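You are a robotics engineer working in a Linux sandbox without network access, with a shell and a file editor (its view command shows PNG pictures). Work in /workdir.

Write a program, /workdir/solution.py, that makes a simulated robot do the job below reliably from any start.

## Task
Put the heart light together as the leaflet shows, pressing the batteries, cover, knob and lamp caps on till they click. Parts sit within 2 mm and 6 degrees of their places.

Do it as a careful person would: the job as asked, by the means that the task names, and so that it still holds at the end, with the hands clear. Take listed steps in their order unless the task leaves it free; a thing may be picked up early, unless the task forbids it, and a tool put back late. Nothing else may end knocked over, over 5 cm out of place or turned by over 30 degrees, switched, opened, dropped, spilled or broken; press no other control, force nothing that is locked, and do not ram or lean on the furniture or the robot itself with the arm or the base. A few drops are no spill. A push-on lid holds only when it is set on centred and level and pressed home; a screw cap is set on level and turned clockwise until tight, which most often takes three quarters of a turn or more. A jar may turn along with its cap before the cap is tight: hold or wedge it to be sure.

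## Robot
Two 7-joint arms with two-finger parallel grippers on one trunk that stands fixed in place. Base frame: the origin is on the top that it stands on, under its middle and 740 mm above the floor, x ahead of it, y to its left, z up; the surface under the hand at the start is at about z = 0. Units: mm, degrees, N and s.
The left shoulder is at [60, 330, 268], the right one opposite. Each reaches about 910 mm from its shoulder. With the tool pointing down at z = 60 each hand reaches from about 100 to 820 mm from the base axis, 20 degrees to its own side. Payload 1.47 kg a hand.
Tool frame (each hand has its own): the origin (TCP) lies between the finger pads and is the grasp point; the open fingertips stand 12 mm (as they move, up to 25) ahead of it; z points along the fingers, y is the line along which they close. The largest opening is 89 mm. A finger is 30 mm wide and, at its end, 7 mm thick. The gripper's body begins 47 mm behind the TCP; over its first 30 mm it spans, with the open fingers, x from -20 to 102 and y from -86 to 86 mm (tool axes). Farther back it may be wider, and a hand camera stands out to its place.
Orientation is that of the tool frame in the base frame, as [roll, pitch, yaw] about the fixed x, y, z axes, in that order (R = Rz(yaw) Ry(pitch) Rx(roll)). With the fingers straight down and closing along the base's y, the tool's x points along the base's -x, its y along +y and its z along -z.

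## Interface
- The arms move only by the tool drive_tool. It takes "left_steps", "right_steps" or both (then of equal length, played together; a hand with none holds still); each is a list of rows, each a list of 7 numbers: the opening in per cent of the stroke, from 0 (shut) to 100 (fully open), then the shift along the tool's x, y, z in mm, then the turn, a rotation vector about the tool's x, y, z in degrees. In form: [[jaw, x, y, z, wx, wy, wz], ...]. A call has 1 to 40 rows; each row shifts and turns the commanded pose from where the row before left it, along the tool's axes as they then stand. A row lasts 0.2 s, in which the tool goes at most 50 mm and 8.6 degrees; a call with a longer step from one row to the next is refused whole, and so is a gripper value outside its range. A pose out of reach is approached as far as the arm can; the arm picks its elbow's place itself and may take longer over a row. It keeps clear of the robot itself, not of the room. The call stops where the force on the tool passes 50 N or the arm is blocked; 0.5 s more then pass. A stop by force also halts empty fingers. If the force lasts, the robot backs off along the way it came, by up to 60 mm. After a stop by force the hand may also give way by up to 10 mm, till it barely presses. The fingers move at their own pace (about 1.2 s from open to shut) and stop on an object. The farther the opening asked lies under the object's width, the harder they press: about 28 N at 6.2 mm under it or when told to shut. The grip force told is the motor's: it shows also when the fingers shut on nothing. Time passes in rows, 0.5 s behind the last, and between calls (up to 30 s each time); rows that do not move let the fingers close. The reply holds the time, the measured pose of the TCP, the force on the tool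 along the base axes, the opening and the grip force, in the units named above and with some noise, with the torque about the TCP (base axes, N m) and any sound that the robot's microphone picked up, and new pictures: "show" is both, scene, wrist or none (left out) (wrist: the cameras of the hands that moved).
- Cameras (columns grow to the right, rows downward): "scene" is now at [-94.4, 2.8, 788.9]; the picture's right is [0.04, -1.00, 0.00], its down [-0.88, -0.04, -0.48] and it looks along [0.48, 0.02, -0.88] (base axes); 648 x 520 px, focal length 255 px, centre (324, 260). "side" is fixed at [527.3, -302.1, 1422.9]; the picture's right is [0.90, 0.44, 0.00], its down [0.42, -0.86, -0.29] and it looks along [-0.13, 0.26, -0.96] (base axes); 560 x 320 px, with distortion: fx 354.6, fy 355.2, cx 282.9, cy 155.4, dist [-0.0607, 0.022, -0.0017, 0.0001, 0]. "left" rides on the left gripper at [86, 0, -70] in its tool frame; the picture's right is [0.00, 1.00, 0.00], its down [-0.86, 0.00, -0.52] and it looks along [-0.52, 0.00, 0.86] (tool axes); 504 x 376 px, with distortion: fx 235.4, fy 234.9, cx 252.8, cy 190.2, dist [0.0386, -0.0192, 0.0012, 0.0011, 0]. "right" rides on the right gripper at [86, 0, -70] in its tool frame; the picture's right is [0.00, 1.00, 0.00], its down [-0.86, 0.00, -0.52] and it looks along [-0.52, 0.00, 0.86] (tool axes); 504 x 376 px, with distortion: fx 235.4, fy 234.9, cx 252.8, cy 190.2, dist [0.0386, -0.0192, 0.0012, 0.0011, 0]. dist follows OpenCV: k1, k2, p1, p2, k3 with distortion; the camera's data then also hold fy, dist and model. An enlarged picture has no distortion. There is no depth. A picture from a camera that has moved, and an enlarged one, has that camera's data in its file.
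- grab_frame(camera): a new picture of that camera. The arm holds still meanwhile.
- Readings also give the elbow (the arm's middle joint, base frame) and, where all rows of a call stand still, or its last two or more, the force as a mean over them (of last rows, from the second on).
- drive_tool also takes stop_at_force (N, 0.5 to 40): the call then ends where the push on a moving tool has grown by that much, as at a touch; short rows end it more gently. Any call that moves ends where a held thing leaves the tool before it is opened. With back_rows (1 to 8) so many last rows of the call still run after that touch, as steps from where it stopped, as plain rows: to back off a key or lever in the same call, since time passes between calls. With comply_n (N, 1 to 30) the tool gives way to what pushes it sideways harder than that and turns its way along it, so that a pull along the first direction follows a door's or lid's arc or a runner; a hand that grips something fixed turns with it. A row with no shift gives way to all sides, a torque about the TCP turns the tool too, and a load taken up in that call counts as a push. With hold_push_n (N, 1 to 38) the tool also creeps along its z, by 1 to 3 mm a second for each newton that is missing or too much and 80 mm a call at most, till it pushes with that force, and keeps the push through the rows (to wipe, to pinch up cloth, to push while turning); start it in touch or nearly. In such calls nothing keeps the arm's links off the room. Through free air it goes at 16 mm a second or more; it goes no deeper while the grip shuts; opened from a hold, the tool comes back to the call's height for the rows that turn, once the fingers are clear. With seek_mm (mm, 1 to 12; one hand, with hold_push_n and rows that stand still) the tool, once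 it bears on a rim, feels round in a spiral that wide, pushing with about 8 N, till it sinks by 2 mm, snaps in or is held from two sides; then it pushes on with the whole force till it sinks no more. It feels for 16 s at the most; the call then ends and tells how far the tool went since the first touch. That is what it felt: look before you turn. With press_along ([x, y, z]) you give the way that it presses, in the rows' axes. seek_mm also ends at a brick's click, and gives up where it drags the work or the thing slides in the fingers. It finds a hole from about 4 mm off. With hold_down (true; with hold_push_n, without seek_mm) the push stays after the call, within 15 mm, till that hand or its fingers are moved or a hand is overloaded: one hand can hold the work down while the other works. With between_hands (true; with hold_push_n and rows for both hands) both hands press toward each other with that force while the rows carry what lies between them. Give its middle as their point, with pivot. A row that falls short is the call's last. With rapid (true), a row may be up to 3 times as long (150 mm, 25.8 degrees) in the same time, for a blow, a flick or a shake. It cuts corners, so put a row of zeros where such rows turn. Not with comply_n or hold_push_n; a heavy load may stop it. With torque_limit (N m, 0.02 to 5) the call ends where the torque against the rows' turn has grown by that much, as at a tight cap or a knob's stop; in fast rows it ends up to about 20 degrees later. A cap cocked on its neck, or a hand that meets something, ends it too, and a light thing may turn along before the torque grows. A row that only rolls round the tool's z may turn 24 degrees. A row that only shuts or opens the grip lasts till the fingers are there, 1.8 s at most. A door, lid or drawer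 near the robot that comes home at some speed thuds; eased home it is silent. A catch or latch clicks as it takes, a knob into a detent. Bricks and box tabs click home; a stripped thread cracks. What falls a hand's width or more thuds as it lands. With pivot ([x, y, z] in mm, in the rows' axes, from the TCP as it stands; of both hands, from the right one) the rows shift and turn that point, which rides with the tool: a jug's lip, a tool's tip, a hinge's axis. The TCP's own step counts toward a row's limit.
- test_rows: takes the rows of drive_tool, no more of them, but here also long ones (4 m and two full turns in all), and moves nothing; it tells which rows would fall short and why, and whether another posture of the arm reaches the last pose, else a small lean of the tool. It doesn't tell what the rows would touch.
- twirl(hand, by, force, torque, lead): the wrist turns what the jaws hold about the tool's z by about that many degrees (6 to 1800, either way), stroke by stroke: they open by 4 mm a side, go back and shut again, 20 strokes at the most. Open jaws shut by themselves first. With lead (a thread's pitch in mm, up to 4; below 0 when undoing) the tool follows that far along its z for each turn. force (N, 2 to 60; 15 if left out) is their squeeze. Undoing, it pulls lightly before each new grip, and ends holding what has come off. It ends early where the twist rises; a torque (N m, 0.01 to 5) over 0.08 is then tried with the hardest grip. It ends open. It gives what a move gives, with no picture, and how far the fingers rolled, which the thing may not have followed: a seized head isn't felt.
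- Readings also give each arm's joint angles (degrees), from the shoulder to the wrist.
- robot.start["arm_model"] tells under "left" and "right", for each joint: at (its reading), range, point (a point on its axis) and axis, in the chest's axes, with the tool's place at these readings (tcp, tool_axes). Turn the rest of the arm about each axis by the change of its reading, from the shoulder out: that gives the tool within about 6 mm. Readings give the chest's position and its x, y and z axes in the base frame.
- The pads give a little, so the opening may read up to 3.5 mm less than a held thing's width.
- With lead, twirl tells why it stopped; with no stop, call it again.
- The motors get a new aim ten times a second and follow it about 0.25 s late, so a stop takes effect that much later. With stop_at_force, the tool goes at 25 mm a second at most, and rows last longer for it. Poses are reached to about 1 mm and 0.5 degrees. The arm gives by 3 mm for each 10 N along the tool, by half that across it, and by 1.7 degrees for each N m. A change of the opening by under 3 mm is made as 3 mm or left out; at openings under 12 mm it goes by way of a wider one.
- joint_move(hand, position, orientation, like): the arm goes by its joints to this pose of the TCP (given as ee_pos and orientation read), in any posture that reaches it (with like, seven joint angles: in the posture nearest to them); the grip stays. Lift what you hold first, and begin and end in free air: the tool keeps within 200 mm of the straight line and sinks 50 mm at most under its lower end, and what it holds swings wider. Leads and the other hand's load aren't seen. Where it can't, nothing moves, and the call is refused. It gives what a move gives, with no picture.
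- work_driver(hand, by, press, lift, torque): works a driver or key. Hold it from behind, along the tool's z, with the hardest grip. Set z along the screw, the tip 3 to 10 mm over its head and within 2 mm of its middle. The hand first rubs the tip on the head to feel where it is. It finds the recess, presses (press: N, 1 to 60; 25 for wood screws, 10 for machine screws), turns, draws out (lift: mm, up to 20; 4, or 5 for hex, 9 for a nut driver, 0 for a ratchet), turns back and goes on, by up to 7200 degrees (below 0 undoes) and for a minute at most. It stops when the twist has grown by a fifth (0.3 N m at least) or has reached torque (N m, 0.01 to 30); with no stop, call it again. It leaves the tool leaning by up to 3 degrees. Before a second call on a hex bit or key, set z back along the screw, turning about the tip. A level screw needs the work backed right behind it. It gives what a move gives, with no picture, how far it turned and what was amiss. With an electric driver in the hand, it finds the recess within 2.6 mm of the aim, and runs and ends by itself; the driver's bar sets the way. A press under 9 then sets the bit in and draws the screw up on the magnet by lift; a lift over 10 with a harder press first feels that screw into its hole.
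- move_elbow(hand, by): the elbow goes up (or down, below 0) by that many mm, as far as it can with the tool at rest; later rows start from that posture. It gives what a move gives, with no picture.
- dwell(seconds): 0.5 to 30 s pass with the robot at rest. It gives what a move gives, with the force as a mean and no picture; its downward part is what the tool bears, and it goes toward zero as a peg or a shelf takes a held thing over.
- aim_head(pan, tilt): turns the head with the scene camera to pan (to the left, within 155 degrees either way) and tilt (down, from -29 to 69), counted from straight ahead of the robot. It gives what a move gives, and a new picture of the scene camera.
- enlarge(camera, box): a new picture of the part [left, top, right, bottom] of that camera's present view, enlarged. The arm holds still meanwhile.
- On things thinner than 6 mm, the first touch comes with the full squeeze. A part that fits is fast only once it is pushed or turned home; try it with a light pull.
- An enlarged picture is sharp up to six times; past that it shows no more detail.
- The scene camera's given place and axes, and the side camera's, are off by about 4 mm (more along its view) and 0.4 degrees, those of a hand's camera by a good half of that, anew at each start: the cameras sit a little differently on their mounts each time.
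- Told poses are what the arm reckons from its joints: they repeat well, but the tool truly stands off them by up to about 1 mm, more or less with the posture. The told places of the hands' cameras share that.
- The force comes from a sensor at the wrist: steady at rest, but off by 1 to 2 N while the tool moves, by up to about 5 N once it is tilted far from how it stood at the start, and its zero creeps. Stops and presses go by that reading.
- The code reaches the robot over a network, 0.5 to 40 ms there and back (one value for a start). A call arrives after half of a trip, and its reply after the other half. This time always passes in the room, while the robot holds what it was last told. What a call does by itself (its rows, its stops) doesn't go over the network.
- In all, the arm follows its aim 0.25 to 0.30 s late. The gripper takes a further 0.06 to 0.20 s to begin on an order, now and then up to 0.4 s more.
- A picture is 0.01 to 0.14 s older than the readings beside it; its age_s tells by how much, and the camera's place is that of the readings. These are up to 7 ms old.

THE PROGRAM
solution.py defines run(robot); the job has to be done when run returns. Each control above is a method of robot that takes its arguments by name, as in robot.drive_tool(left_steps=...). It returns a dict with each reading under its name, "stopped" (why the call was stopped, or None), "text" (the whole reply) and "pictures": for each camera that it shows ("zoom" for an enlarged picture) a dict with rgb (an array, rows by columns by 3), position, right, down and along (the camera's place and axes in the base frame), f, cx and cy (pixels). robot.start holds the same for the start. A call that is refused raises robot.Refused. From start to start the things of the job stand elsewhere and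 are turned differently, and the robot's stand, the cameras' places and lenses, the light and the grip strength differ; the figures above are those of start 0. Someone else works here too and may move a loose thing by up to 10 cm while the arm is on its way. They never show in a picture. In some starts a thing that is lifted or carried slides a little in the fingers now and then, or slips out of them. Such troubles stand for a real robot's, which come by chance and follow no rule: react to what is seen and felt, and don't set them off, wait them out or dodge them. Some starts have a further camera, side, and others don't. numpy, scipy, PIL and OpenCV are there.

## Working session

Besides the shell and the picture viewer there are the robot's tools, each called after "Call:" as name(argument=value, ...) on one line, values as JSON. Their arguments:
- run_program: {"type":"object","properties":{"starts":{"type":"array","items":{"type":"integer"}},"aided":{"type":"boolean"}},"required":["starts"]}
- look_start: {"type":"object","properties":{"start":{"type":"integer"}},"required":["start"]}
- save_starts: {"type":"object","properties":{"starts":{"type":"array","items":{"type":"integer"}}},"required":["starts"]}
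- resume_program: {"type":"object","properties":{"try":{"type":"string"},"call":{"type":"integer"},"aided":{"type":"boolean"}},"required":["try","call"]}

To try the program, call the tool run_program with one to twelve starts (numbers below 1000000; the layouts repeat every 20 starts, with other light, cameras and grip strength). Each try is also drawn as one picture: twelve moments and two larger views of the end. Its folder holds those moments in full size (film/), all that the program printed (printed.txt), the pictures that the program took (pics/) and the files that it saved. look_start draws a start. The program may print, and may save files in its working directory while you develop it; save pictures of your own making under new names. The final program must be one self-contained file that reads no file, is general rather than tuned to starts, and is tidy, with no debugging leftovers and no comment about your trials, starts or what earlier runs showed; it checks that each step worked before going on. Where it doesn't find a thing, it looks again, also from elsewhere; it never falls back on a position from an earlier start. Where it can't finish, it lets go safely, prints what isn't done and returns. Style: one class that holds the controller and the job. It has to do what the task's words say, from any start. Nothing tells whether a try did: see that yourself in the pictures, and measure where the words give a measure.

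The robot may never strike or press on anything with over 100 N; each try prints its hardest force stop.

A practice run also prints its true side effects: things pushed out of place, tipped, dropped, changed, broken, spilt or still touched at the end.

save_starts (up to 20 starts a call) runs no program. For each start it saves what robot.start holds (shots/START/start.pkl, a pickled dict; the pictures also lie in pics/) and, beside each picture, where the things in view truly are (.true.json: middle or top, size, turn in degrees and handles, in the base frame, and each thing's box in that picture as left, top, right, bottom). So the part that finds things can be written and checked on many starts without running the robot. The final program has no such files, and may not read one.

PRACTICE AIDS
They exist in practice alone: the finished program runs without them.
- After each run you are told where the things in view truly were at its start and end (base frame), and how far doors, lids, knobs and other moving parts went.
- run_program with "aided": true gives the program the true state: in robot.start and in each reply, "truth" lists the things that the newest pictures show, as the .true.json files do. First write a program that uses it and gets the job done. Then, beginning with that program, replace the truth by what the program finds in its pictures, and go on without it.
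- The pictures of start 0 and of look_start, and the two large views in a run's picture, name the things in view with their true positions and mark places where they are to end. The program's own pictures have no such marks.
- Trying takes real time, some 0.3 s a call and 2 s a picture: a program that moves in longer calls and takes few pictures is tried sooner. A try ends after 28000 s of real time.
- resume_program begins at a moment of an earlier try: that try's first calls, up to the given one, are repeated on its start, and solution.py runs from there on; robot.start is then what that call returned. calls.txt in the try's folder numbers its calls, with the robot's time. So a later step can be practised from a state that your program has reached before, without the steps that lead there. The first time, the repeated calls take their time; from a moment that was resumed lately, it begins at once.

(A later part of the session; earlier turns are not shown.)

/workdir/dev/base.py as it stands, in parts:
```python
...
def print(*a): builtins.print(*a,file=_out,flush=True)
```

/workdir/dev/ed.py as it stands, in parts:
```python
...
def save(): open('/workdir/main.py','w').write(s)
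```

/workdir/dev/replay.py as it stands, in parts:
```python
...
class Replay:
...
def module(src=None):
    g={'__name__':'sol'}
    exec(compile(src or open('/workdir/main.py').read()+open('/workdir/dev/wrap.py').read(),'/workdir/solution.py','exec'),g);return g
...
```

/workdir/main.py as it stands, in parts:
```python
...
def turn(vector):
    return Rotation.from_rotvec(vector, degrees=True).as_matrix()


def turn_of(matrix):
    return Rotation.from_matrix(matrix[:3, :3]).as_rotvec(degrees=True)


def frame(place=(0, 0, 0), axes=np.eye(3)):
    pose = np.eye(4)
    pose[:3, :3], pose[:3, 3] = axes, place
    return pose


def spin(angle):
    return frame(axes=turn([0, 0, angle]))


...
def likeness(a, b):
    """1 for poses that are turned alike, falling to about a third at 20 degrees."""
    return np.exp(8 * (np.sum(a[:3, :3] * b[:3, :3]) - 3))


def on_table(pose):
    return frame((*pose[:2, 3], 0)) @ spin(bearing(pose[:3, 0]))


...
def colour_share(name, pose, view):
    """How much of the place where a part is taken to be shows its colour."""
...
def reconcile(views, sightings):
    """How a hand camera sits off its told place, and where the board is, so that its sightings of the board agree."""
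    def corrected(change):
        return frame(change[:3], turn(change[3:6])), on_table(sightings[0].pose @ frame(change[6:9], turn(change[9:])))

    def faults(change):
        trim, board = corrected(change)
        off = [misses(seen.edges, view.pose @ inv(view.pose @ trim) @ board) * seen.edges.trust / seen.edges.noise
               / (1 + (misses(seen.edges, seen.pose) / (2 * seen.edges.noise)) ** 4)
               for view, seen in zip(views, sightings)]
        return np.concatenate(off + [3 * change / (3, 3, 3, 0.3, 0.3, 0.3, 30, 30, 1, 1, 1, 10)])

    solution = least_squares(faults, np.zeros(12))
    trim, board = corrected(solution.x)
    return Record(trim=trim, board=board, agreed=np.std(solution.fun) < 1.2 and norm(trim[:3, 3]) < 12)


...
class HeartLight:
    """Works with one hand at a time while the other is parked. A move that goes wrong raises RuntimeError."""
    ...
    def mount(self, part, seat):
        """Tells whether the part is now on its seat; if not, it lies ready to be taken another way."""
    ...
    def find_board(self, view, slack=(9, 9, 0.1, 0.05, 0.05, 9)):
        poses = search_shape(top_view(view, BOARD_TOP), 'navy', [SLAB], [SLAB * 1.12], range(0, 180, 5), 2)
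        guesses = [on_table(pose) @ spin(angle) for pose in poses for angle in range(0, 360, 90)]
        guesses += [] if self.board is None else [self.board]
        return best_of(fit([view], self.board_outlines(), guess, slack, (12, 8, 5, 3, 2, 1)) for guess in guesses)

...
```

```bash
cd /workdir && sed -n 860,1405p main.py
```

```text
                part.pose = other.pose
        self.forget(part)
        self.loose.append(part)
        return self.look_at(part.name, part.pose)

    def set_in(self, seat):
        """Fits the held part and checks it; returns False if it first has to be taken another way."""
        name, kind = self.held.name, KINDS[self.held.name]
        for nudge in ((0, 0), (0, 0), (1, 0), (-1, 0), (0, 1), (0, -1)):
            goal = self.line_up(seat)
            if goal is None:
                return False
            goal, self.clicked = goal @ frame((*nudge, 0)), False
            if self.feel([raised(goal, kind.entry + 4)], 5, 5):
                self.feel([raised(goal, kind.release - 6)], 9, 1)
            if self.tool()[2, 3] - goal[2, 3] < kind.caught:
                break
            self.rise()
        else:
            return False
        part = self.release()
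        if kind.form == 'heart':
            self.bed_heart(part, seat)
        elif not self.clicked:
            self.press_home(name, seat)
        self.forget(part)
        return True

    def line_up(self, seat):
        """Measures the board and the held part right above the seat; returns the hand's pose for it, if any."""
        for arrived in (False, True, True, True, True):
            goals = (self.seat_poses(self.hand, self.held, seat, self.heights())
                     or self.seat_poses(self.hand, self.held, seat, self.heights(bare=True) - 2))
            near = [goal for goal in goals if norm(goal[:2, 3] - self.aim[:2, 3]) < 8 and twist(goal, self.aim) < 9]
            if arrived and near:
                return near[0]
            if not any(self.try_travel([self.above_all(goal)], [goal]) for goal in goals[:8]):
                return None
            self.measure_board()
            self.measure_held()
        return None

    def press_home(self, name, seat):
        """Presses on a part's top with the shut fingertips till it clicks."""
        kind = KINDS[name]
        goal = frame(carry(self.board, seat) + (kind.top + fingertip(0)) * UP, pointing_down(bearing(self.aim[:3, 0])))
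        self.move([raised(goal, kind.caught + 3)], 10)
        self.grip(0)
        for _ in range(2):
            at_rest = self.force()
            if not self.feel([raised(goal, -5)], 3, 1):
                self.bear_down(at_rest)
            self.move([raised(goal, 12)], 10)
            if self.clicked:
                return
        raise RuntimeError('it did not click')

    def bear_down(self, at_rest):
        """From a touch, pushes harder and harder till there is a click, and eases off again.

        The arm flexes outward under the load, which would cock the part; it is led so that the push stays straight.
        """
        start = self.aim
        inward = unit((SHOULDERS[self.hand] - start[:3, 3]) * (1, 1, 0))
        for _ in range(10):
            force, tool = self.force() - at_rest, self.tool()
            if self.clicked or norm(force) > 42 or distance(tool, start) > 9:
                break
            depth = min(0.3 * (46 - norm(force)), 7)
            place = self.aim[:3, 3] + depth * (0.55 * inward - UP) + 0.4 * force * (1, 1, 0)
            if not self.lean(frame(place, (start @ inv(tool) @ self.aim)[:3, :3])):
                return
        self.lean(start)

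    def bed_heart(self, part, seat):
        """Checks that a heart lies flat round the lamps, and presses it down where it doesn't."""
        spots = [(side * x, y, 0) for x, y in ((17.9, -57.8), (83, 27), (62.5, 68.7)) for side in (1, -1)]
        for _ in range(5):
            self.travel(raised(self.aim, 150 - self.aim[2, 3]))
            self.measure_part(part, [self.measure_board()])
            faults = carry(part.pose, spots) - carry(self.board @ frame(seat), spots)
            if norm(faults[:, :2], axis=1).max() > 4:
                break
            if faults[:, 2].max() < 1.8:
                return
            goal = raised(frame(carry(self.board @ frame(seat), spots[faults[:, 2].argmax()])), fingertip(0))
            goal[:3, :3] = pointing_down(bearing(goal[:3, 3] - SHOULDERS[self.hand]) - 90 * SIDES[self.hand])
            self.openings[self.hand] = 0
            self.travel(self.above_all(goal))
            self.feel([raised(goal, -5)], 10, 2)
        raise RuntimeError('it does not lie flat round the lamps')

    def set_aside(self):
        """Stands the held part on free ground, as upright as the hand can get it."""
        self.measure_held()
        load = np.vstack(bodies_of(self.held.name, self.held.grip))
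        right_here = raised(self.aim, -clearance(self.heights(), self.aim, load))
        goals = (goal for goal in self.resting_poses()[:40] if self.try_travel([self.above_all(goal)], [goal]))
        goal = next(goals, right_here)
        if self.feel([raised(goal, 6)], 5, 5):
            self.feel([raised(goal, -3)], 3, 1)
        self.release()

    def release(self):
        part = Record(name=self.held.name, pose=settled(self.held.name, self.tool() @ self.held.grip), doubt=-0.5)
        self.loose.append(part)
        opening, self.held = self.held.width + 8, None
        self.grip(opening)
        self.drive([backed(self.aim, 20)], 7)
        return part

    def let_go(self):
        """Puts down whatever is still held, and lifts the hand clear."""
        self.rise()
        if self.held:
            self.set_aside()

    def look_round(self, name):
        self.try_travel([raised(self.aim, height - self.aim[2, 3]) for height in (190, 140)])
        over_board = norm(self.aim[:2, 3] - self.board[:2, 3]) < 160
        self.take_stock(self.measure_board() if over_board else self.look(self.hand), name)

    # ------------------------------------------------------------ planning

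    def rank_grasps(self, part):
        """A heap of the grasps on a part by what they cost an arm; those tried before cost more."""
        queue = []
        for (centred, grasps), hand in product(grasps_of(part), SIDES):
            stance = posture(hand, backed(centred, 20))
            cost = stance.strain + 2 * (hand != self.hand) + 0.02 * twist(centred, self.aims[hand])
            cost += sum(15 * likeness(tried.centred, centred) ** 0.3 for tried in self.tried_grasps
                        if tried.hand == hand and distance(tried.centred, centred) < 6)
            for grasp in grasps if stance.possible else ():
                heapq.heappush(queue, (cost + grasp.cost, len(queue), hand, grasp, False))
        return queue

    def choose_grasp(self, part, seat, leeway):
        """The cheapest grasp that is clear, within leeway, and in reach; that hand is put to work.

        A grasp that can't take the part straight to its seat costs more, as the part has to be taken again.
        """
        roomy, bare = self.heights(part), self.heights(part, bare=True)
        queue, refusals = self.rank_grasps(part), 0
        while queue and refusals < 50:
            cost, number, hand, grasp, judged = heapq.heappop(queue)
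            if not judged:
                cost += tightness(roomy, bare, raised(grasp.tool, leeway), hand_points(grasp.opening, grasp.width))
                if cost < np.inf:
                    heapq.heappush(queue, (cost, number, hand, grasp, 'taking' if grasp.direct else 'wholly'))
            elif judged == 'taking':
                goals = self.seat_poses(hand, as_held(part, grasp.tool, grasp.width), seat, roomy)
                cost += min(posture(hand, goals[0]).strain, 30) if goals else 50
                heapq.heappush(queue, (cost, number, hand, grasp, 'wholly'))
            else:
                self.use(hand)
                ready = backed(grasp.tool, 40)
                if self.can_follow(self.route(ready), [grasp.tool, raised(grasp.tool, 10), raised(ready, 10)]):
                    return Record(**vars(grasp), hand=hand)
                refusals += 1
                queue = sorted((cost + (side == hand) * (3 + 60 * likeness(grasp.tool, rival.tool)), k, side, rival, by)
                               for cost, k, side, rival, by in queue)
        self.false_leads.append(part)
        raise RuntimeError('neither hand can get at it')

    def seat_poses(self, hand, load, seat, heights):
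        """The poses of the hand that put its load on the seat, the easiest first."""
        kind, skin = KINDS[load.name], hand_points(load.width, load.width + 10)
        target = self.board @ frame(seat)
        angles = (0, 180) if kind.form == 'cover' else (0,)
        if kind.form == 'round':
            as_now = bearing(self.aims[hand][:3, 0]) - bearing((target @ inv(load.grip))[:3, 0])
            angles = as_now + np.arange(0, 360, 20)
        goals = [target @ spin(angle) @ inv(load.grip) for angle in angles]
        stances = [(posture(hand, goal), goal) for goal in goals
                   if tilt(goal) > 165 and clearance(heights, raised(goal, kind.release), skin) > 0]
        return [goal for stance, goal in sorted(stances, key=lambda pair: pair[0].strain) if stance.possible]

    def resting_poses(self):
        """The poses of the hand that put its load down where both hands reach, the best first."""
        kind, heights = KINDS[self.held.name], self.heights()
        uneven = cv2.morphologyEx(heights, cv2.MORPH_GRADIENT, disc(1)) > 0
        room = distance_transform_edt(~uneven & (heights <= MAT_TOP))
        spots = lattice(range(170, 520, 10), range(-300, 301, 10), (0,))
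        spots[:, 2] = heights[map_cells(spots)]
        stretch = np.max([abs(norm((spots - shoulder)[:, :2], axis=1) - 450) for shoulder in SHOULDERS.values()], 0)
        merit = np.minimum(room[map_cells(spots)], 130 if kind.form == 'heart' else 60) - 2 * spots[:, 2]
        merit -= 0.3 * np.maximum(stretch - 120, 0) + 0.02 * norm(spots - self.aim[:3, 3], axis=1)
        spot = spots[merit.argmax()]
        load, skin = np.vstack(bodies_of(self.held.name, self.held.grip)), hand_points(self.held.width + 8)
        choices = []
        for heading, pitch in product(range(0, 360, 20), range(-50, 36, 5)):
            goal = frame(axes=pointing_down(heading, pitch))
            goal[:3, 3] = spot - carry(goal, self.held.grip[:3, 3])
            goal = raised(goal, -clearance(heights, goal, load))
            drop = max(1 - clearance(heights, goal, skin), 0)
            stance, part = posture(self.hand, goal), goal @ self.held.grip
            fault = tilt(part)
            if fault > 30:
                fault = 60 + abs(fault - 90) + 0.2 * abs(angle_between(-part[:3, 2], spot - SHOULDERS[self.hand]) - 60)
            if stance.possible and drop < 10:
                choices.append((fault + 3 * drop + stance.strain, raised(goal, drop)))
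        return [goal for _, goal in sorted(choices, key=lambda choice: choice[0])]

    def board_bodies(self):
        fitted = [body for name, seat in self.fitted for body in bodies_of(name, frame(seat))]
        return [carry(self.board, body) for body in [SLAB] + BULBS + HOLDER + SHAFT + fitted]

    def heights(self, without=None, bare=False):
        """A map of how high everything stands, with a small margin round it; if bare, no margin and no cloths."""
        bodies = self.board_bodies() + self.walls
        bodies += [body for part in self.loose if part is not without for body in bodies_of(part.name, part.pose)]
        things = np.zeros(MAP_SHAPE, np.float32)
        for body in sorted(bodies, key=lambda body: body[:, 2].max()):
            draw(things, MAP_CORNER, [body], body[:, 2].max())
        if bare:
            return np.maximum(self.ground * (self.ground < CLOTH_TOP), things)
        return cv2.dilate(np.maximum(self.ground, things), disc(2))

    def lifts(self, tools):
        """How far each pose must be raised for the hand and its load to pass well over everything."""
        heights = cv2.dilate(np.maximum(self.heights(), 36), np.ones((37, 37), np.uint8))
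        load = bodies_of(self.held.name, self.held.grip) if self.held else []
        points = np.vstack([hand_points(self.held.width if self.held else self.openings[self.hand])] + load)
        return [max(10 - clearance(heights, tool, points), 0) for tool in tools]

    def above_all(self, tool):
        return raised(tool, self.lifts([tool])[0])

    def route(self, goal):
        """Poses that lead to goal over the table's things, round the robot's columns and not past the wrist's stop."""
        pivot = self.held.grip[:3, 3] if self.held else np.zeros(3)
        start, end = (np.r_[carry(tool, pivot), stance.lean, stance.heading]
                      for tool in (self.aim, goal) for stance in [posture(self.hand, tool)])
        count = int(max(norm((end - start)[:3]) / (24 if self.held else 32), norm((end - start)[3:]) / 7.5)) + 2
        tools = [frame(state[:3], turn(state[3:6]) @ pointing_down(state[6])) @ frame(-pivot)
                 for state in np.linspace(start, end, count)]
        for column in COLUMNS:
            back, room = (247, 280) if np.allclose(column, SHOULDERS[self.hand][:2]) else (0, 200)
            away = np.array([backed(tool, back)[:2, 3] - column for tool in tools])
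            gaps = norm(away, axis=1)
            shortfalls = np.maximum(np.linspace(min(gaps[0], room), min(gaps[-1], room), count) - gaps, 0)
            tools = [frame((*push, 0)) @ tool for tool, push in zip(tools, unit(away) * shortfalls[:, None])]
        return [raised(tool, lift) for tool, lift in zip(tools, maximum_filter1d(self.lifts(tools), 3))] + [goal]

    # ------------------------------------------------------------ seeing

    def camera_data(self, name):
        picture = self.robot.start['pictures'].get(name) or self.robot.grab_frame(camera=name)['pictures'][name]
        pose = frame(picture['position'], axes_from(unit(np.array(picture['along'])), 1e3 * np.array(picture['right'])))
        return Record(mount=inv(self.tool(name)) @ pose if name in SIDES else pose, f=picture['f'],
                      centre=np.array([picture['cx'], picture['cy']]), size=np.array(picture['rgb'].shape[1::-1]))

    def look(self, name, points=None):
        """An undistorted view from that camera, enlarged on the points if there are any."""
        camera = self.cameras[name]
        pose = self.tool(name) @ camera.mount if name in SIDES else camera.mount
        middle = half = camera.size / 2
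        if points is not None:
            spots = pixels(Record(pose=pose, f=camera.f, centre=camera.centre), points)
            half = half * np.clip(max(np.ptp(spots, axis=0) / camera.size), 1 / 6, 1)
            middle = np.clip((spots.min(0) + spots.max(0)) / 2, half, camera.size - half)
        box = [round(edge) for edge in np.r_[middle - half, middle + half]]
        picture = self.robot.enlarge(camera=name, box=box)['pictures']['zoom']
        return Record(camera=name, rgb=np.float32(picture['rgb']), pose=pose, f=picture['f'],
                      centre=np.array([picture['cx'], picture['cy']]) - 0.5, screens=self.screens(name))

    def look_at(self, name, pose):
        radius = norm(np.vstack(KINDS[name].bodies), axis=1).max() + 10
        return self.look(self.hand, pose[:3, 3] + radius * unit(lattice(*[(-1, 0, 1)] * 3)))

    def screens(self, camera):
        """The bodies that block a camera's view: the leaflet, and a hand's own fingers."""
        if camera == 'scene':
            return [] if self.leaflet is None else [carry(self.leaflet, LEAFLET)]
        return [carry(self.tool(camera), body) for body in finger_bodies(self.reading[camera + '_gripper_width'])]

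    def scan_table(self):
        for side in (1, -1):
            view = self.look('scene', lattice((50, 560), (-60 * side, 620 * side), (0,)))
            self.take_stock(view, 'red heart', 'silver heart')

    def take_stock(self, view, *wanted):
        """Enters what a wide view shows into the map and the list of loose parts; hearts only if they are wanted."""
        for name in wanted:
            if KINDS[name].form == 'heart' and name not in dict(self.fitted):
                found = spot_heart(view, name, (19,) if view.camera == 'scene' else (19, 8, 40))
                if found.score > 0.45:
                    self.loose = [part for part in self.loose if part.name != name]
                    self.loose.append(Record(name=name, pose=found.pose, doubt=-0.5))
        top = top_view(view, MAT_TOP)
        self.mask_known_things(top)
        self.map_ground(top)
        found = [part for part in spot_small_parts(top) if self.in_work_area(part.pose[:3, 3])]
        for part in found:
            if part.name == 'knob' and 'knob' in dict(self.fitted):
                part.name, part.doubt = 'white cap', part.doubt + 0.3
            foot = KINDS[part.name].foot
            place = seen_at_height(view, part.pose[:3, 3], BOARD_TOP + foot)
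            if np.any(abs(carry(inv(self.board), place)[:2]) > SLAB.max(0)[:2]):
                place = seen_at_height(view, place, min(self.ground[map_cells(place)], MAT_TOP) + foot)
            part.pose[:3, 3] = place
        in_view = np.zeros(MAP_SHAPE, np.uint8)
        in_view[top.window] = top.seen
        in_view = cv2.erode(in_view, disc(20))

        def outdated(part):
            replaced = any(distance(part.pose, new.pose) < 18 and (new.name == part.name or part.doubt >= 0)
                           for new in found)
            return replaced or (part.doubt >= 0 and in_view[map_cells(part.pose[:3, 3])])

        self.loose = found + [part for part in self.loose if not outdated(part)]

    def in_work_area(self, place):
        return place[0] < self.leaflet[0, 3] + 100 and abs(place[1] - self.board[1, 3]) < 680

    def mask_known_things(self, top):
        """Takes the leaflet, the robot, the hearts and the board's fittings out of a top view's colours."""
        blind = [carry(self.leaflet, LEAFLET * (1, 1, 0.4))] + [lathe([(66, 0), (52, 90)], at) for at in COLUMNS]
        blind += [lathe([(40, 0), (40, 50)], shoulder - (75, 0, 0)) for shoulder in SHOULDERS.values()]
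        top.seen &= ~hidden_by(top, blind + (self.board_bodies() if top.view.camera == 'scene' else []), 3)
        known = [(name, self.board @ frame(seat)) for name, seat in self.fitted]
        known += [(part.name, part.pose) for part in self.loose if KINDS[part.name].form == 'heart']
        for colour in top.masks:
            bodies = [body for name, pose in known if mask_name(KINDS[name].colour) == colour
                      for body in bodies_of(name, pose)]
            if colour == 'grey':
                bodies += [carry(self.board, body) for body in BULBS + HOLDER + SHAFT]
            top.masks[colour] &= top.seen & ~hidden_by(top, bodies, 2)

    def map_ground(self, top):
        """Notes where the bare table, the mats and the cloths are; small gaps take the nearest height."""
        masks = top.masks
        cloth = opened(closed(masks['red'] | masks['orange'] | masks['yellow'], 4), 24)
        mat = opened(masks['mat'] | masks['navy'], 4)
        heights = np.where(cloth, CLOTH_TOP, MAT_TOP * mat)
        gaps, nearest = distance_transform_edt(~(cloth | mat | opened(masks['table'], 2)), return_indices=True)
        self.ground[top.window] = np.where(top.seen & (gaps < 30), heights[tuple(nearest)], self.ground[top.window])

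    def forget(self, part):
        alike = [name for name, kind in KINDS.items() if kind.form == KINDS[part.name].form]
        self.loose = [other for other in self.loose if other.name not in alike or distance(other.pose, part.pose) > 10]

    def board_outlines(self):
        names = dict(self.fitted)
        white = (HOLDER if 'cover' not in names else []) + (SHAFT if 'knob' not in names else [])
        white += BULBS if 'red heart' not in names else []
        outlines = [feature('navy', [SLAB])] + ([feature('white', white)] if white else [])
        return outlines + [feature(KINDS[name].colour, bodies_of(name, frame(seat)))
                           for name, seat in self.fitted if name in ('cover', 'knob', 'yellow cap')]

    def find_board(self, view, slack=(9, 9, 0.1, 0.05, 0.05, 9)):
        poses = search_shape(top_view(view, BOARD_TOP), 'navy', [SLAB], [SLAB * 1.12], range(0, 180, 5), 2)
        guesses = [on_table(pose) @ spin(angle) for pose in poses for angle in range(0, 360, 90)]
        guesses += [] if self.board is None else [self.board]
        return best_of(fit([view], self.board_outlines(), guess, slack, (12, 8, 5, 3, 2, 1)) for guess in guesses)

    def find_board_from_head(self):
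        found = self.find_board(self.look('scene', lattice((50, 620), (-450, 400), (0,))))
        if found.score < 0.25:
            raise RuntimeError('the lamp board is not to be seen')
        self.board = on_table(found.pose)

    def measure_board(self):
        """Measures the board anew, looking wider if it has been moved; returns the hand camera's view."""
        view = self.look(self.hand)
        load = bodies_of(self.held.name, self.tool() @ self.held.grip) if self.held else []
        screened = Record(**{**vars(view), 'screens': view.screens + load})
        found = fit([screened], self.board_outlines(), self.board, (4, 4, 0.05, 0.02, 0.02, 2))
        if found.score < 0.65:
            found = best_of([found, self.find_board(screened)])
        if found.score > 0.45:
            self.board = on_table(found.pose)
        else:
            self.park()
            self.find_board_from_head()
        return view

    def board_lookouts(self):
        middle = self.board[:3, 3] + 150 * UP
        headings = bearing(middle - SHOULDERS[self.hand]) + SIDES[self.hand] * np.array([100, -15, -130])
        return [frame(middle, pointing_down(heading)) @ frame((25, 0, 0)) for heading in headings]

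    def calibrate(self):
        """Finds how the camera truly sits on the working hand, from views of the board from three sides."""
        for needed in (3, 3, 2):
            views = [self.look(self.hand) for tool in self.board_lookouts() if self.try_travel([self.above_all(tool)])]
            sightings = [self.find_board(view, (9, 9, 6, 1, 1, 9)) for view in views]
            if len(views) >= needed and min(seen.score for seen in sightings) > 0.65:
                result = reconcile(views, sightings)
                if result.agreed:
                    self.cameras[self.hand].mount = self.cameras[self.hand].mount @ result.trim
                    self.board = result.board
                    return
            self.park()
            self.find_board_from_head()
        raise RuntimeError('the lamp board cannot be measured')

    def measure_part(self, part, views):
        """Sets a loose part's pose from close views, having made sure that it is that part."""
        found = fit_part(part.name, part.pose, views)
        genuine = found.score > 0.4 and found.score + colour_share(part.name, found.pose, views[-1]) > 1.12
        if genuine and part.name == 'knob' and found.score < 0.85:
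            genuine = fit_part('white cap', found.pose, views).score < found.score + 0.1
        if not genuine:
            self.false_leads.append(part)
            self.forget(part)
            raise RuntimeError('it is not where it was seen')
        backward = part.name == 'battery' and nub_ahead(views, found.pose) < 0
        part.pose = settled(part.name, grounded(part.name, found.pose, views[-1]) @ spin(180 * backward))
        return found

    def measure_held(self):
        """Checks how the held part lies in the fingers; it can only have slid along the pads."""
        kind, tool = KINDS[self.held.name], self.tool()
        expected = tool @ self.held.grip
        views = [self.look_at(self.held.name, expected)]
        found = fit(views, [kind.outline], expected, (0.4, 1, 0.2, 0.5, 0.5, 1.5), (2, 1, 0.6), tool[:3, :3])
        slid = best_of(fit(views, [kind.outline], tool @ frame(shift) @ self.held.grip, (5, 1, 5, 1.5, 10, 1.5),
                           (6, 4, 2, 1, 0.6), tool[:3, :3]) for shift in ((0, 0, 0), (5, 0, 0), (-5, 0, 0), (0, 0, 5)))
        if slid.score > found.score + 0.08:
            found = slid
        if found.score > 0.3:
            flip = kind.form == 'battery' and nub_ahead(views, found.pose) < 0
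            self.held.grip = inv(tool) @ settled(self.held.name, found.pose @ spin(180 * flip), -tool[:3, 2])
        return found

    # ------------------------------------------------------------ moving

    @property
    def aim(self):
        """The pose that the working hand was last told."""
        return self.aims[self.hand]

    def tool(self, hand=None):
        hand = hand or self.hand
        axes = Rotation.from_euler('xyz', self.reading[hand + '_orientation'], degrees=True).as_matrix()
        return frame(self.reading[hand + '_ee_pos'], axes)

    def force(self):
        return np.array(self.reading[self.hand + '_ft_force'])

    def rows(self, poses):
        jaw = min(100 * self.openings[self.hand] / FULL_OPENING, 100)
        steps = [inv(before) @ after for before, after in zip([self.aim] + poses, poses)]
        return {self.hand + '_steps': [np.r_[jaw, step[:3, 3], turn_of(step)].tolist() for step in steps]}

    def can_follow(self, route, onward=()):
        poses = route[:-1:len(route) // 34 + 1] + route[-1:] + list(onward)
        return 'fall short' not in self.robot.test_rows(**self.rows(poses))['text']

    def play(self, poses, **options):
        """Sends one row for each pose; tells whether nothing stopped the hand."""
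        self.reading = self.robot.drive_tool(**self.rows(poses), **options)
        self.aims[self.hand] = self.tool() if self.reading['stopped'] else poses[-1]
        self.clicked |= any(sound in str(self.reading.get('heard')) for sound in ('snap', 'click'))
        return not self.reading['stopped']

    def drive(self, goals, pace, **options):
        """Drives the working hand through these poses by pace a row; tells whether nothing stopped it."""
        poses = []
        for start, goal in zip([self.aim] + goals, goals):
            count = int(max(distance(start, goal) / pace, twist(start, goal) / min(8.4, pace))) + 1
            poses += [between(start, goal, (k + 1) / count) for k in range(count)]
        for first in range(0, len(poses), 40):
            free = self.play(poses[first:first + 40], **options)
            self.track_aim()
            self.check_load()
            if not free:
                return False
        return True

    def track_aim(self):
        """The robot doesn't tell what its rows add up to: that is estimated from where the hand comes to rest."""
        tool = self.tool()
        lost = distance(tool, self.aim) > 1.3 or twist(tool, self.aim) > 0.9
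        self.aims[self.hand] = tool if lost else between(self.aim, tool, 0.3)

    def check_load(self):
        """Fingers that have got to the opening asked hold nothing."""
        if self.held and self.reading[self.hand + '_gripper_width'] < self.openings[self.hand] + 1.5:
            self.held = None
            raise RuntimeError('it slipped out of the fingers')

    def move(self, goals, pace=40):
        if not self.drive(goals, pace) or distance(self.aim, goals[-1]) > 12:
            raise RuntimeError('the arm was stopped on its way')

    def feel(self, goals, force, pace):
        """Moves till the push on the hand has grown by force; tells whether the way was free."""
        return self.drive(goals, pace, stop_at_force=force)

    def lean(self, goal):
        """Changes the aim while the hand bears on something, so that the arm flexes by the difference."""
        return self.play([between(self.aim, goal, share) for share in (0.25, 0.5, 0.75, 1, 1, 1)])

    def grip(self, opening):
        self.openings[self.hand] = opening
        self.play([self.aim] * 3)

    def rise(self):
        """Draws the hand back along its fingers till it is above everything."""
        self.drive([backed(self.aim, self.lifts([self.aim])[0] / max(-self.aim[2, 2], 0.8))], 12)

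    def travel(self, goal):
        self.move(self.route(goal) + [goal])
        self.raise_elbow()

    def raise_elbow(self):
        """The elbow sags sideways over long moves; this keeps it up and off the room."""
        shoulder = SHOULDERS[self.hand]
        sideways = unit(np.cross(UP, backed(self.aim, 247)[:3, 3] - shoulder))
        if abs((self.reading[self.hand + '_elbow'] - shoulder) @ sideways) > 130:
            self.reading = self.robot.move_elbow(hand=self.hand, by=300)

    def try_travel(self, goals, onward=()):
        """Travels to the first of these poses that the arm can reach and go onward from; tells whether there was one."""
        for goal in goals:
            if posture(self.hand, goal).possible and self.can_follow(self.route(goal), onward):
                self.travel(goal)
                return True
        return False

    def unfold(self):
        """Lifts the hand away from the leaflet and parks it with the elbow up and the wrist straight."""
        high = self.aim.copy()
        high[0, 3], high[2, 3] = np.clip(high[0, 3], 300, 400), 370
        self.drive([high], 40)
        goal = lookout(self.hand, *PARKING)
        self.reading = self.robot.joint_move(hand=self.hand, position=goal[:3, 3].tolist(),
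                                             orientation=[180, 0, float(bearing(goal[:3, 0]))],
                                             like=[-PARKING[0], -15, 0, 115, 0, 80, 0])
        self.aims[self.hand] = self.tool()

    def park(self):
        goal = lookout(self.hand, *PARKING)
        if distance(self.aim, goal) > 20 and not self.try_travel([goal]):
            self.unfold()

    def use(self, hand):
        if hand != self.hand:
            self.park()
            self.hand = hand


def run(robot):
    HeartLight(robot).assemble()
```

```bash
cd /workdir && cat > e_tmp.py <<'EOF'
from dev.ed import *
rep('''        """Travels to the first of these poses that the arm can reach and go onward from; tells whether there was one."""''',
    '''        """Travels to the first of these poses that the arm can reach and go onward from; tells if there was one."""''')
rep('''genuine = found.score > 0.4 and found.score + colour_share(part.name, found.pose, views[-1]) > 1.12''',
    '''genuine = found.score > 0.4 and found.score + colour_share(part.name, found.pose, views[-1]) > 1.28''')
rep('''heapq.heappush(queue, (cost + grasp.cost, len(queue), hand, grasp, False))''','''heapq.heappush(queue, (cost + grasp.cost, len(queue), hand, grasp, 'room'))''')
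rep('''        """A heap of the grasps on a part by what they cost an arm; those tried before cost more."""''',
    '''        """A heap of a part's grasps by their cost, each with the next check due; those tried before cost more."""''')
rep('''            cost, number, hand, grasp, judged = heapq.heappop(queue)
            if not judged:''','''            cost, number, hand, grasp, check = heapq.heappop(queue)
            if check == 'room':''')
rep("""'taking' if grasp.direct else 'wholly'""","""'seat' if grasp.direct else 'reach'""")
rep("""elif judged == 'taking':""","""elif check == 'seat':""")
rep("""(cost, number, hand, grasp, 'wholly')""","""(cost, number, hand, grasp, 'reach')""")
rep('''                queue = sorted((cost + (side == hand) * (3 + 60 * likeness(grasp.tool, rival.tool)), k, side, rival, by)
                               for cost, k, side, rival, by in queue)''','''                queue = sorted((cost + (arm == hand) * (3 + 60 * likeness(grasp.tool, rival.tool)), k, arm, rival, due)
                               for cost, k, arm, rival, due in queue)''')
save()
EOF
python3 e_tmp.py; awk 'length>120{print FILENAME": "FNR}' main.py; cat dev/replay.py; cat dev/wrap.py; cat dev/brief.py; ls runs
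```

```text
"""python3 dev/replay.py RUNDIR : replays recorded calls through the current main.py; load(run) gives the data."""
import sys,pickle,glob,cv2,numpy as np
def rundir(n):
    a,_,b=str(n).partition('.')
    return glob.glob('/workdir/runs/%03d_start%s'%(int(a),b or '*'))[0]
def load(n):
    return pickle.load(open(rundir(n)+'/calls.pkl','rb'))
class End(BaseException): pass
class Replay:
    class Refused(Exception): pass
    def __init__(s,n,upto=10**9): s.start,s.calls=load(n);s.i=0;s.upto=upto
    def __getattr__(s,name):
        def call(**k):
            if s.i>=min(len(s.calls),s.upto): raise End('end of record')
            while name!='test_rows' and s.calls[s.i][0]=='test_rows': s.i+=1
            n,a,r=s.calls[s.i]
            if name=='test_rows' and n!=name: return dict(text='every row is in reach')
            if n!=name: raise End('diverged at %d: %s vs %s'%(s.i+1,name,n))
            s.i+=1
            if isinstance(r,str): raise s.Refused(r)
            return dict(r,pictures={c:dict(p,rgb=cv2.imdecode(p['rgb'],1)) for c,p in r['pictures'].items()})
        return call
def module(src=None):
    g={'__name__':'sol'}
    exec(compile(src or open('/workdir/main.py').read()+open('/workdir/dev/wrap.py').read(),'/workdir/solution.py','exec'),g);return g
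if __name__=='__main__':
    g=module()
    try: g['run'](Replay(sys.argv[1],*map(int,sys.argv[2:])))
    except End as e: print(e)


# ======== DEV WRAPPER ========
import pickle as _pk, time as _time, traceback as _tb
np.set_printoptions(precision=2,suppress=True,linewidth=200)
_out=None
def log(*a):
    print(*a,file=_out,flush=True)
def _p(P):
    return 'None' if P is None else '%s h%.1f t%.1f'%(np.round(P[:3,3],2),bearing(P[:3,0]),angle_between(P[:3,2],UP))
def _f(x):
    if isinstance(x,np.ndarray): return _p(x) if x.shape==(4,4) else (str(np.round(x,1)) if x.size<7 else 'arr')
    if isinstance(x,Record): return '<'+' '.join('%s=%s'%(k,_f(v)) for k,v in vars(x).items() if k in('name','pose','score','hand','tool','direct','n','cost','held','grip'))+'>'
    if isinstance(x,(list,tuple)): return '['+', '.join(_f(v) for v in x[:3])+(' ..%d'%len(x) if len(x)>3 else '')+']'
    if isinstance(x,float): return '%.2f'%x
    return str(x)[:60]
class _Proxy:
    def __init__(s,r):
        s.r=r;s.start=r.start;s.Refused=r.Refused;s.calls=[];s.truth=r.start.get('truth');s.n=0
    def __getattr__(s,name):
        def call(**k):
            s.n+=1
            try: r=getattr(s.r,name)(**k)
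            except s.r.Refused as e:
                s.calls.append((name,k,str(e)));log('      #%d'%s.n,name,'REFUSED',e);raise
            rec=dict(r);rec['pictures']={c:dict(p,rgb=cv2.imencode('.png',p['rgb'])[1]) for c,p in r.get('pictures',{}).items()}
            s.calls.append((name,k,rec))
            if r.get('truth'): s.truth=r['truth']
            h=k.get('hand') or ('left' if 'left_steps' in k else 'right')
            if 't' in r:
                ex=[l[:230] for l in r['text'].split('\n') if not l.startswith(('t:','left_','right_','chest','head','left joints','right joints'))]
                ex=[l.replace("the force on the tool changed by as much as was asked; the commanded pose now lies on the row's line, as far along as the tool got",'TOUCH') for l in ex]
                if name=='move_elbow': ex=[]
                log('      #%d'%s.n,r['t'],name[:5],h[0],{a:b for a,b in k.items() if a in('stop_at_force','hold_push_n','seek_mm','comply_n')} or '',r[h+'_ee_pos'],r[h+'_orientation'],'F',r[h+'_ft_force'],'w',r[h+'_gripper_width'],r[h+'_grasp_force'],'q',[int(q) for q in r[h+'_joint angles']],ex or '')
            elif name=='test_rows' and 'every row' not in r['text']: log('      #%d'%s.n,'test',r['text'][:200])
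            return r
        return call
class _Cut(Exception): pass
_bad=[];_last=[None];_fit=fit
def fit(*a,**k):
    _last[0]=_fit(*a,**k);return _last[0]
def _trace(cls,names):
    for n in names:
        if not hasattr(cls,n): continue
        def mk(n,fn):
            def w(self,*a,**k):
                try: r=fn(self,*a,**k)
                except RuntimeError as e:
                    log(' !',n,e)
                    if n in('find','choose_grasp'):
                        _bad.append(len(self.fitted))
                        if _bad.count(_bad[-1])>=3 or (n=='find' and _bad.count(_bad[-1])>=2): raise _Cut()
                    raise
                if n=='look': r.n=self.robot.n
                else: log(' *',n,' '.join(_f(x) for x in a),'->',_f(r))
                if n=='take_stock': log('     loose',' '.join('%s(%d,%d)'%(p.name.replace(' cap','').replace(' ','_'),*p.pose[:2,3]) for p in self.loose))
                if n=='survey': log('     leaflet',_p(self.leaflet))
                if n in('calibrate','measure_board'): log('     board',_p(self.board),'score %.2f'%_last[0].score,self.cameras[self.hand].mount[:3,3] if n=='calibrate' else '')
                if n in('measure_held','pick'): g=self.held.grip;log('     grip',g[:3,3],'z',g[:3,2],'x',g[:3,0])
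                return r
            return w
        setattr(cls,n,mk(n,getattr(cls,n)))
_trace(HeartLight,'look survey calibrate find_board measure_board measure_part measure_held pick choose_grasp set_aside line_up press_home bear_down bed_heart set_in do_step find take_stock'.split())
def _job(robot): HeartLight(robot).assemble()
def run(robot):
    global _out
    if type(robot).__name__!='Replay': _out=open('out.txt','w')
    p=_Proxy(robot);t0=_time.time();c0=_time.process_time()
    try: _job(p)
    except _Cut: log('CUT')
    except Exception: log(_tb.format_exc());raise
    finally:
        log('real',_time.time()-t0,'cpu',_time.process_time()-c0)
        if _out: _pk.dump((robot.start,p.calls),open('calls.pkl','wb'))
import sys,glob,re
for n in sys.argv[1:]:
  for d in sorted(glob.glob('/workdir/runs/%03d_*'%int(n)),key=lambda d:int(re.findall(r'start(\d+)',d)[0])):
    o=[];last=None;k=0;c=0;t=0
    for l in open(d+'/out.txt'):
        m=re.match(r'\s+#(\d+) ([\d.]+ )?',l)
        if m: c=int(m[1]);t=m[2] or t
        if l.startswith(' ! '):
            msg=l[3:].strip().split(' ',1)[1]
            if msg!=last: o.append('[s%d #%d %s]'%(k,c,msg[:32]))
            last=msg;continue
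        last=None
        if l.startswith(' * do_step'): k+=1
        if l.startswith(' * set_aside'): o.append('(s%d #%d aside)'%(k,c))
        if 'Error' in l: o.append(l.strip()[:150])
        if l.startswith('real'): o.append('real %d cpu %d'%tuple(float(x) for x in l.split()[1::2]))
    print(d.split('/')[-1],'done',k,'t',t,' '.join(o[:14]+o[14:][-2:]))
002_start0
003_start0
004_start0
005_start0
006_start0
007_start0
008_start0
009_start0
010_start0
010_start1
011_start0
012_start0
012_start10
012_start11
012_start14
012_start2
012_start3
012_start4
012_start5
012_start6
012_start7
012_start8
012_start9
013_start7
014_start7
```

```bash
cd /workdir && grep -n "def calibrate" -A28 dev/main_012.py; cat dev/sets.py; cat dev/mk.sh
```

```text
1081:    def calibrate(self):
1082-        """Finds how the camera truly sits on the working hand, from views of the board from three sides."""
1083-        sightings = []
1084-        for tool in self.board_lookouts():
1085-            if self.try_travel([self.above_all(tool)]):
1086-                view = self.look(self.hand)
1087-                found = fit([view], self.board_outlines(), self.find_board(view).pose, (6, 6, 6, 1, 1, 2), (5, 3, 2, 1, 0.7))
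1088-                sightings.append((view.pose, found))
1089-        if len(sightings) < 2:
1090-            raise RuntimeError('the hand cannot get over the board')
1091-
1092-        def corrected(change):
1093-            return frame(change[:3], turn(change[3:6])), self.board @ frame(change[6:9], turn(change[9:]))
1094-
1095-        def faults(change):
1096-            trim, board = corrected(change)
1097-            off = [misses(seen.edges, eye @ inv(eye @ trim) @ board) * seen.edges.trust / seen.edges.noise
1098-                   / (1 + (misses(seen.edges, seen.pose) / (2 * seen.edges.noise)) ** 4) for eye, seen in sightings]
1099-            return np.concatenate(off + [3 * change / (3, 3, 3, 0.3, 0.3, 0.3, 30, 30, 0.05, 0.03, 0.03, 10)])
1100-
1101-        trim, self.board = corrected(least_squares(faults, np.zeros(12)).x)
1102-        self.cameras[self.hand].mount = self.cameras[self.hand].mount @ trim
1103-
1104-    def measure_part(self, part, views):
1105-        """Sets a loose part's pose from close views."""
1106-        kind = KINDS[part.name]
1107-        rough = fit(views, [kind.outline], part.pose, (6, 6, 3, 2, 2, 8), (7, 4, 2)).pose
1108-        guesses = [frame(rough[:3, 3], axes) for axes in ways_to_lie(part.name)] + [rough]
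1109-        found = best_of((fit(views, [kind.outline], guess, (4, 4, 3, 10, 10, 10)) for guess in guesses), 0.9)
import sys,glob,pickle,numpy as np
sys.path.insert(0,'/workdir')
from main import *
def entries(pat='*'):
    for f in sorted(glob.glob('/workdir/dev/sets/%s.pkl'%pat)):
        for e in pickle.load(open(f,'rb')):
            e['views']=[Record(**dict(v,rgb=np.float32(v['rgb']))) for v in e['views']]
            yield Record(**e)
#!/bin/sh
cd /workdir; cat main.py dev/wrap.py "$@" > solution.py; python3 -m py_compile solution.py; date
```

```bash
cd /workdir && cat > /tmp/cal.py <<'EOF'
import sys; sys.path.insert(0,'/workdir')
import numpy as np, time
from dev.replay import *
import main as M
np.set_printoptions(precision=2,suppress=True)
for s in (0,2,3,4,5,6,7,8,9,10,11,14):
    g=module(open('/workdir/dev/main_012.py').read())
    H=g['HeartLight']; oc=H.calibrate; ol=H.look
    class Done(BaseException): pass
    cnt=[0]
    def cal(self):
        views=[]; b0=self.board.copy()
        def look(self,*a,**k):
            v=ol(self,*a,**k); views.append(v); return v
        H.look=look; m0=self.cameras[self.hand].mount.copy(); oc(self); H.look=ol
        n=M.HeartLight.__new__(M.HeartLight); n.board=b0; n.fitted=[]
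        t=time.time()
        S=[n.find_board(v,(9,9,6,1,1,9)) for v in views]
        ls=M.least_squares; keep=[]
        def l2(*a,**k): r=ls(*a,**k); keep.append(r); return r
        M.least_squares=l2; r=M.reconcile(views,S); M.least_squares=ls
        print(s,self.hand,[round(x.score,2) for x in S],'std %.2f'%np.std(keep[0].fun),'trim',r.trim[:3,3],M.turn_of(r.trim),'dold',(m0@r.trim)[:3,3]-self.cameras[self.hand].mount[:3,3],'board z,tilt',keep[0].x[8:11],'db',r.board[:2,3]-self.board[:2,3],'%.1fs'%(time.time()-t))
        cnt[0]+=1
        if cnt[0]==2: raise Done()
    H.calibrate=cal
    try: g['run'](Replay('12.%d'%s))
    except Done: pass
EOF
python3 /tmp/cal.py
```

```text
0 right [0.93, 0.94, 0.95] std 0.68 trim [ 0.12  0.57 -2.26] [ 0.03 -0.05 -0.02] dold [ 0.01 -0.01  0.  ] board z,tilt [-0. -0.  0.] db [0. 0.] 1.7s
0 left [0.92, 0.9, 0.95] std 0.67 trim [ 2.74 -0.36  3.58] [-0.13 -0.13 -0.16] dold [ 0.02 -0.02  0.01] board z,tilt [0. 0. 0.] db [ 0. -0.] 1.8s
2 right [0.87, 0.9, 0.95] std 0.73 trim [ 0.7  -0.4   2.42] [ 0.01 -0.18 -0.1 ] dold [0.01 0.01 0.06] board z,tilt [-0. -0.  0.] db [0. 0.] 1.7s
2 left [0.92, 0.83, 0.97] std 0.75 trim [0.27 0.4  2.1 ] [-0.07 -0.25 -0.25] dold [-0.   -0.02  0.07] board z,tilt [-0. -0.  0.] db [-0.   -0.02] 1.7s
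3 right [0.93, 0.9, 0.91] std 0.69 trim [-1.07  0.48  0.34] [-0.07  0.25  0.16] dold [-0.03  0.   -0.14] board z,tilt [-0.  0. -0.] db [-0.01  0.  ] 1.8s
3 left [0.9, 0.91, 0.93] std 0.76 trim [ 0.82 -0.97 -3.27] [-0.13  0.16  0.11] dold [-0.01  0.05 -0.14] board z,tilt [-0.  0. -0.] db [-0.  0.] 1.6s
4 right [0.9, 0.94, 0.95] std 0.81 trim [ 1.89  1.66 -4.32] [-0.22  0.06 -0.1 ] dold [  95.31   10.28 -205.28] board z,tilt [ 0. -0. -0.] db [ 13.66 -29.89] 1.9s
4 left [0.94, 0.94, 0.91] std 0.93 trim [ 1.28 -0.96  3.11] [-0.17  0.19  0.08] dold [-0.17 -1.53 -2.71] board z,tilt [-0.  0. -0.] db [ 0.24 -0.3 ] 1.9s
5 right [0.9, 0.94, 0.95] std 0.74 trim [3.08 1.78 3.25] [-0.35  0.17 -0.04] dold [-0.04 -0.03  0.11] board z,tilt [ 0. -0.  0.] db [ 0. -0.] 1.9s
5 left [0.94, 0.88, 0.94] std 0.71 trim [1.27 0.49 0.34] [0.05 0.3  0.16] dold [0.   0.01 0.15] board z,tilt [ 0.  0. -0.] db [-0. -0.] 1.7s
6 right [0.83, 0.92, 0.94] std 0.86 trim [-1.54 -0.52  3.71] [-0.1   0.03 -0.05] dold [ 0.01 -0.07 -0.13] board z,tilt [-0.  0. -0.] db [-0.   -0.01] 1.7s
6 left [0.92, 0.86, 0.94] std 0.75 trim [-0.34 -2.93  0.45] [0.08 0.05 0.02] dold [-0.01 -0.04 -0.15] board z,tilt [-0. -0.  0.] db [-0. -0.] 1.9s
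7 right [0.89, 0.94, 0.96] std 0.77 trim [ 1.06 -0.02  1.36] [ 0.08 -0.27 -0.2 ] dold [-0.01 -0.05  0.06] board z,tilt [-0. -0. -0.] db [0. 0.] 1.7s
7 left [0.93, 0.89, 0.93] std 0.74 trim [-0.74  0.02  3.4 ] [0.1  0.29 0.15] dold [0.02 0.02 0.08] board z,tilt [ 0. -0.  0.] db [0. 0.] 1.8s
8 right [0.91, 0.94, 0.94] std 0.71 trim [-0.73 -0.25  4.26] [ 0.   -0.05 -0.02] dold [-0.01  0.01  0.17] board z,tilt [0. 0. 0.] db [-0.  0.] 1.8s
8 left [0.9, 0.86, 0.94] std 0.71 trim [1.84 1.03 0.06] [-0.12  0.05 -0.03] dold [ 0.01 -0.    0.18] board z,tilt [ 0.  0. -0.] db [-0. -0.] 1.8s
9 right [0.82, 0.88, 0.94] std 0.76 trim [1.53 1.33 0.18] [0.04 0.08 0.07] dold [-0.02 -0.03 -0.02] board z,tilt [-0. -0.  0.] db [ 0.   -0.03] 1.8s
9 left [0.92, 0.85, 0.94] std 0.69 trim [0.68 2.48 0.1 ] [-0.05  0.16  0.11] dold [ 0.    0.   -0.02] board z,tilt [-0. -0. -0.] db [ 0.   -0.01] 1.9s
10 right [0.92, 0.95, 0.94] std 0.81 trim [ 1.46 -2.   -0.78] [ 0.06  0.08 -0.05] dold [-0.02 -0.04  0.14] board z,tilt [ 0. -0.  0.] db [-0.01  0.  ] 1.7s
10 left [0.92, 0.88, 0.93] std 0.73 trim [-2.46 -0.21  1.41] [0.15 0.11 0.06] dold [0.   0.01 0.16] board z,tilt [ 0.  0. -0.] db [0. 0.] 1.8s
11 right [0.89, 0.95, 0.93] std 0.71 trim [0.88 0.95 3.22] [-0.05 -0.13 -0.06] dold [ 0.02 -0.02 -0.11] board z,tilt [-0. -0.  0.] db [-0.  0.] 1.7s
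11 left [0.92, 0.87, 0.95] std 0.68 trim [0.51 0.61 3.08] [0.13 0.11 0.02] dold [-0.01 -0.03 -0.13] board z,tilt [-0.  0.  0.] db [ 0. -0.] 1.8s
14 right [0.91, 0.91, 0.95] std 0.66 trim [0.09 0.24 1.81] [-0.2   0.02  0.05] dold [-0.02  0.02  0.06] board z,tilt [-0. -0. -0.] db [-0. -0.] 1.7s
14 left [0.93, 0.85, 0.94] std 0.71 trim [ 0.16 -2.75 -0.4 ] [-0.19 -0.02 -0.01] dold [-0.    0.02  0.09] board z,tilt [ 0. -0.  0.] db [-0.   -0.01] 1.6s
```

```bash
cd /workdir && cat > e_tmp.py <<'EOF'
from dev.ed import *
rep('''        return frame(change[:3], turn(change[3:6])), on_table(sightings[0].pose @ frame(change[6:9], turn(change[9:])))''',
    '''        board = on_table(sightings[0].pose) @ frame((*change[6:8], 0)) @ spin(change[8])
        return frame(change[:3], turn(change[3:6])), board''')
rep('''(3, 3, 3, 0.3, 0.3, 0.3, 30, 30, 1, 1, 1, 10)''','''(3, 3, 3, 0.3, 0.3, 0.3, 30, 30, 10)''')
rep('''least_squares(faults, np.zeros(12))''','''least_squares(faults, np.zeros(9))''')
rep('''np.std(solution.fun) < 1.2 ''','''np.std(solution.fun) < 1.8 ''')
save()
EOF
python3 e_tmp.py; awk 'length>120{print FILENAME": "FNR}' main.py; sh dev/mk.sh
```

```text
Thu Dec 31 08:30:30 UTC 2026
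```

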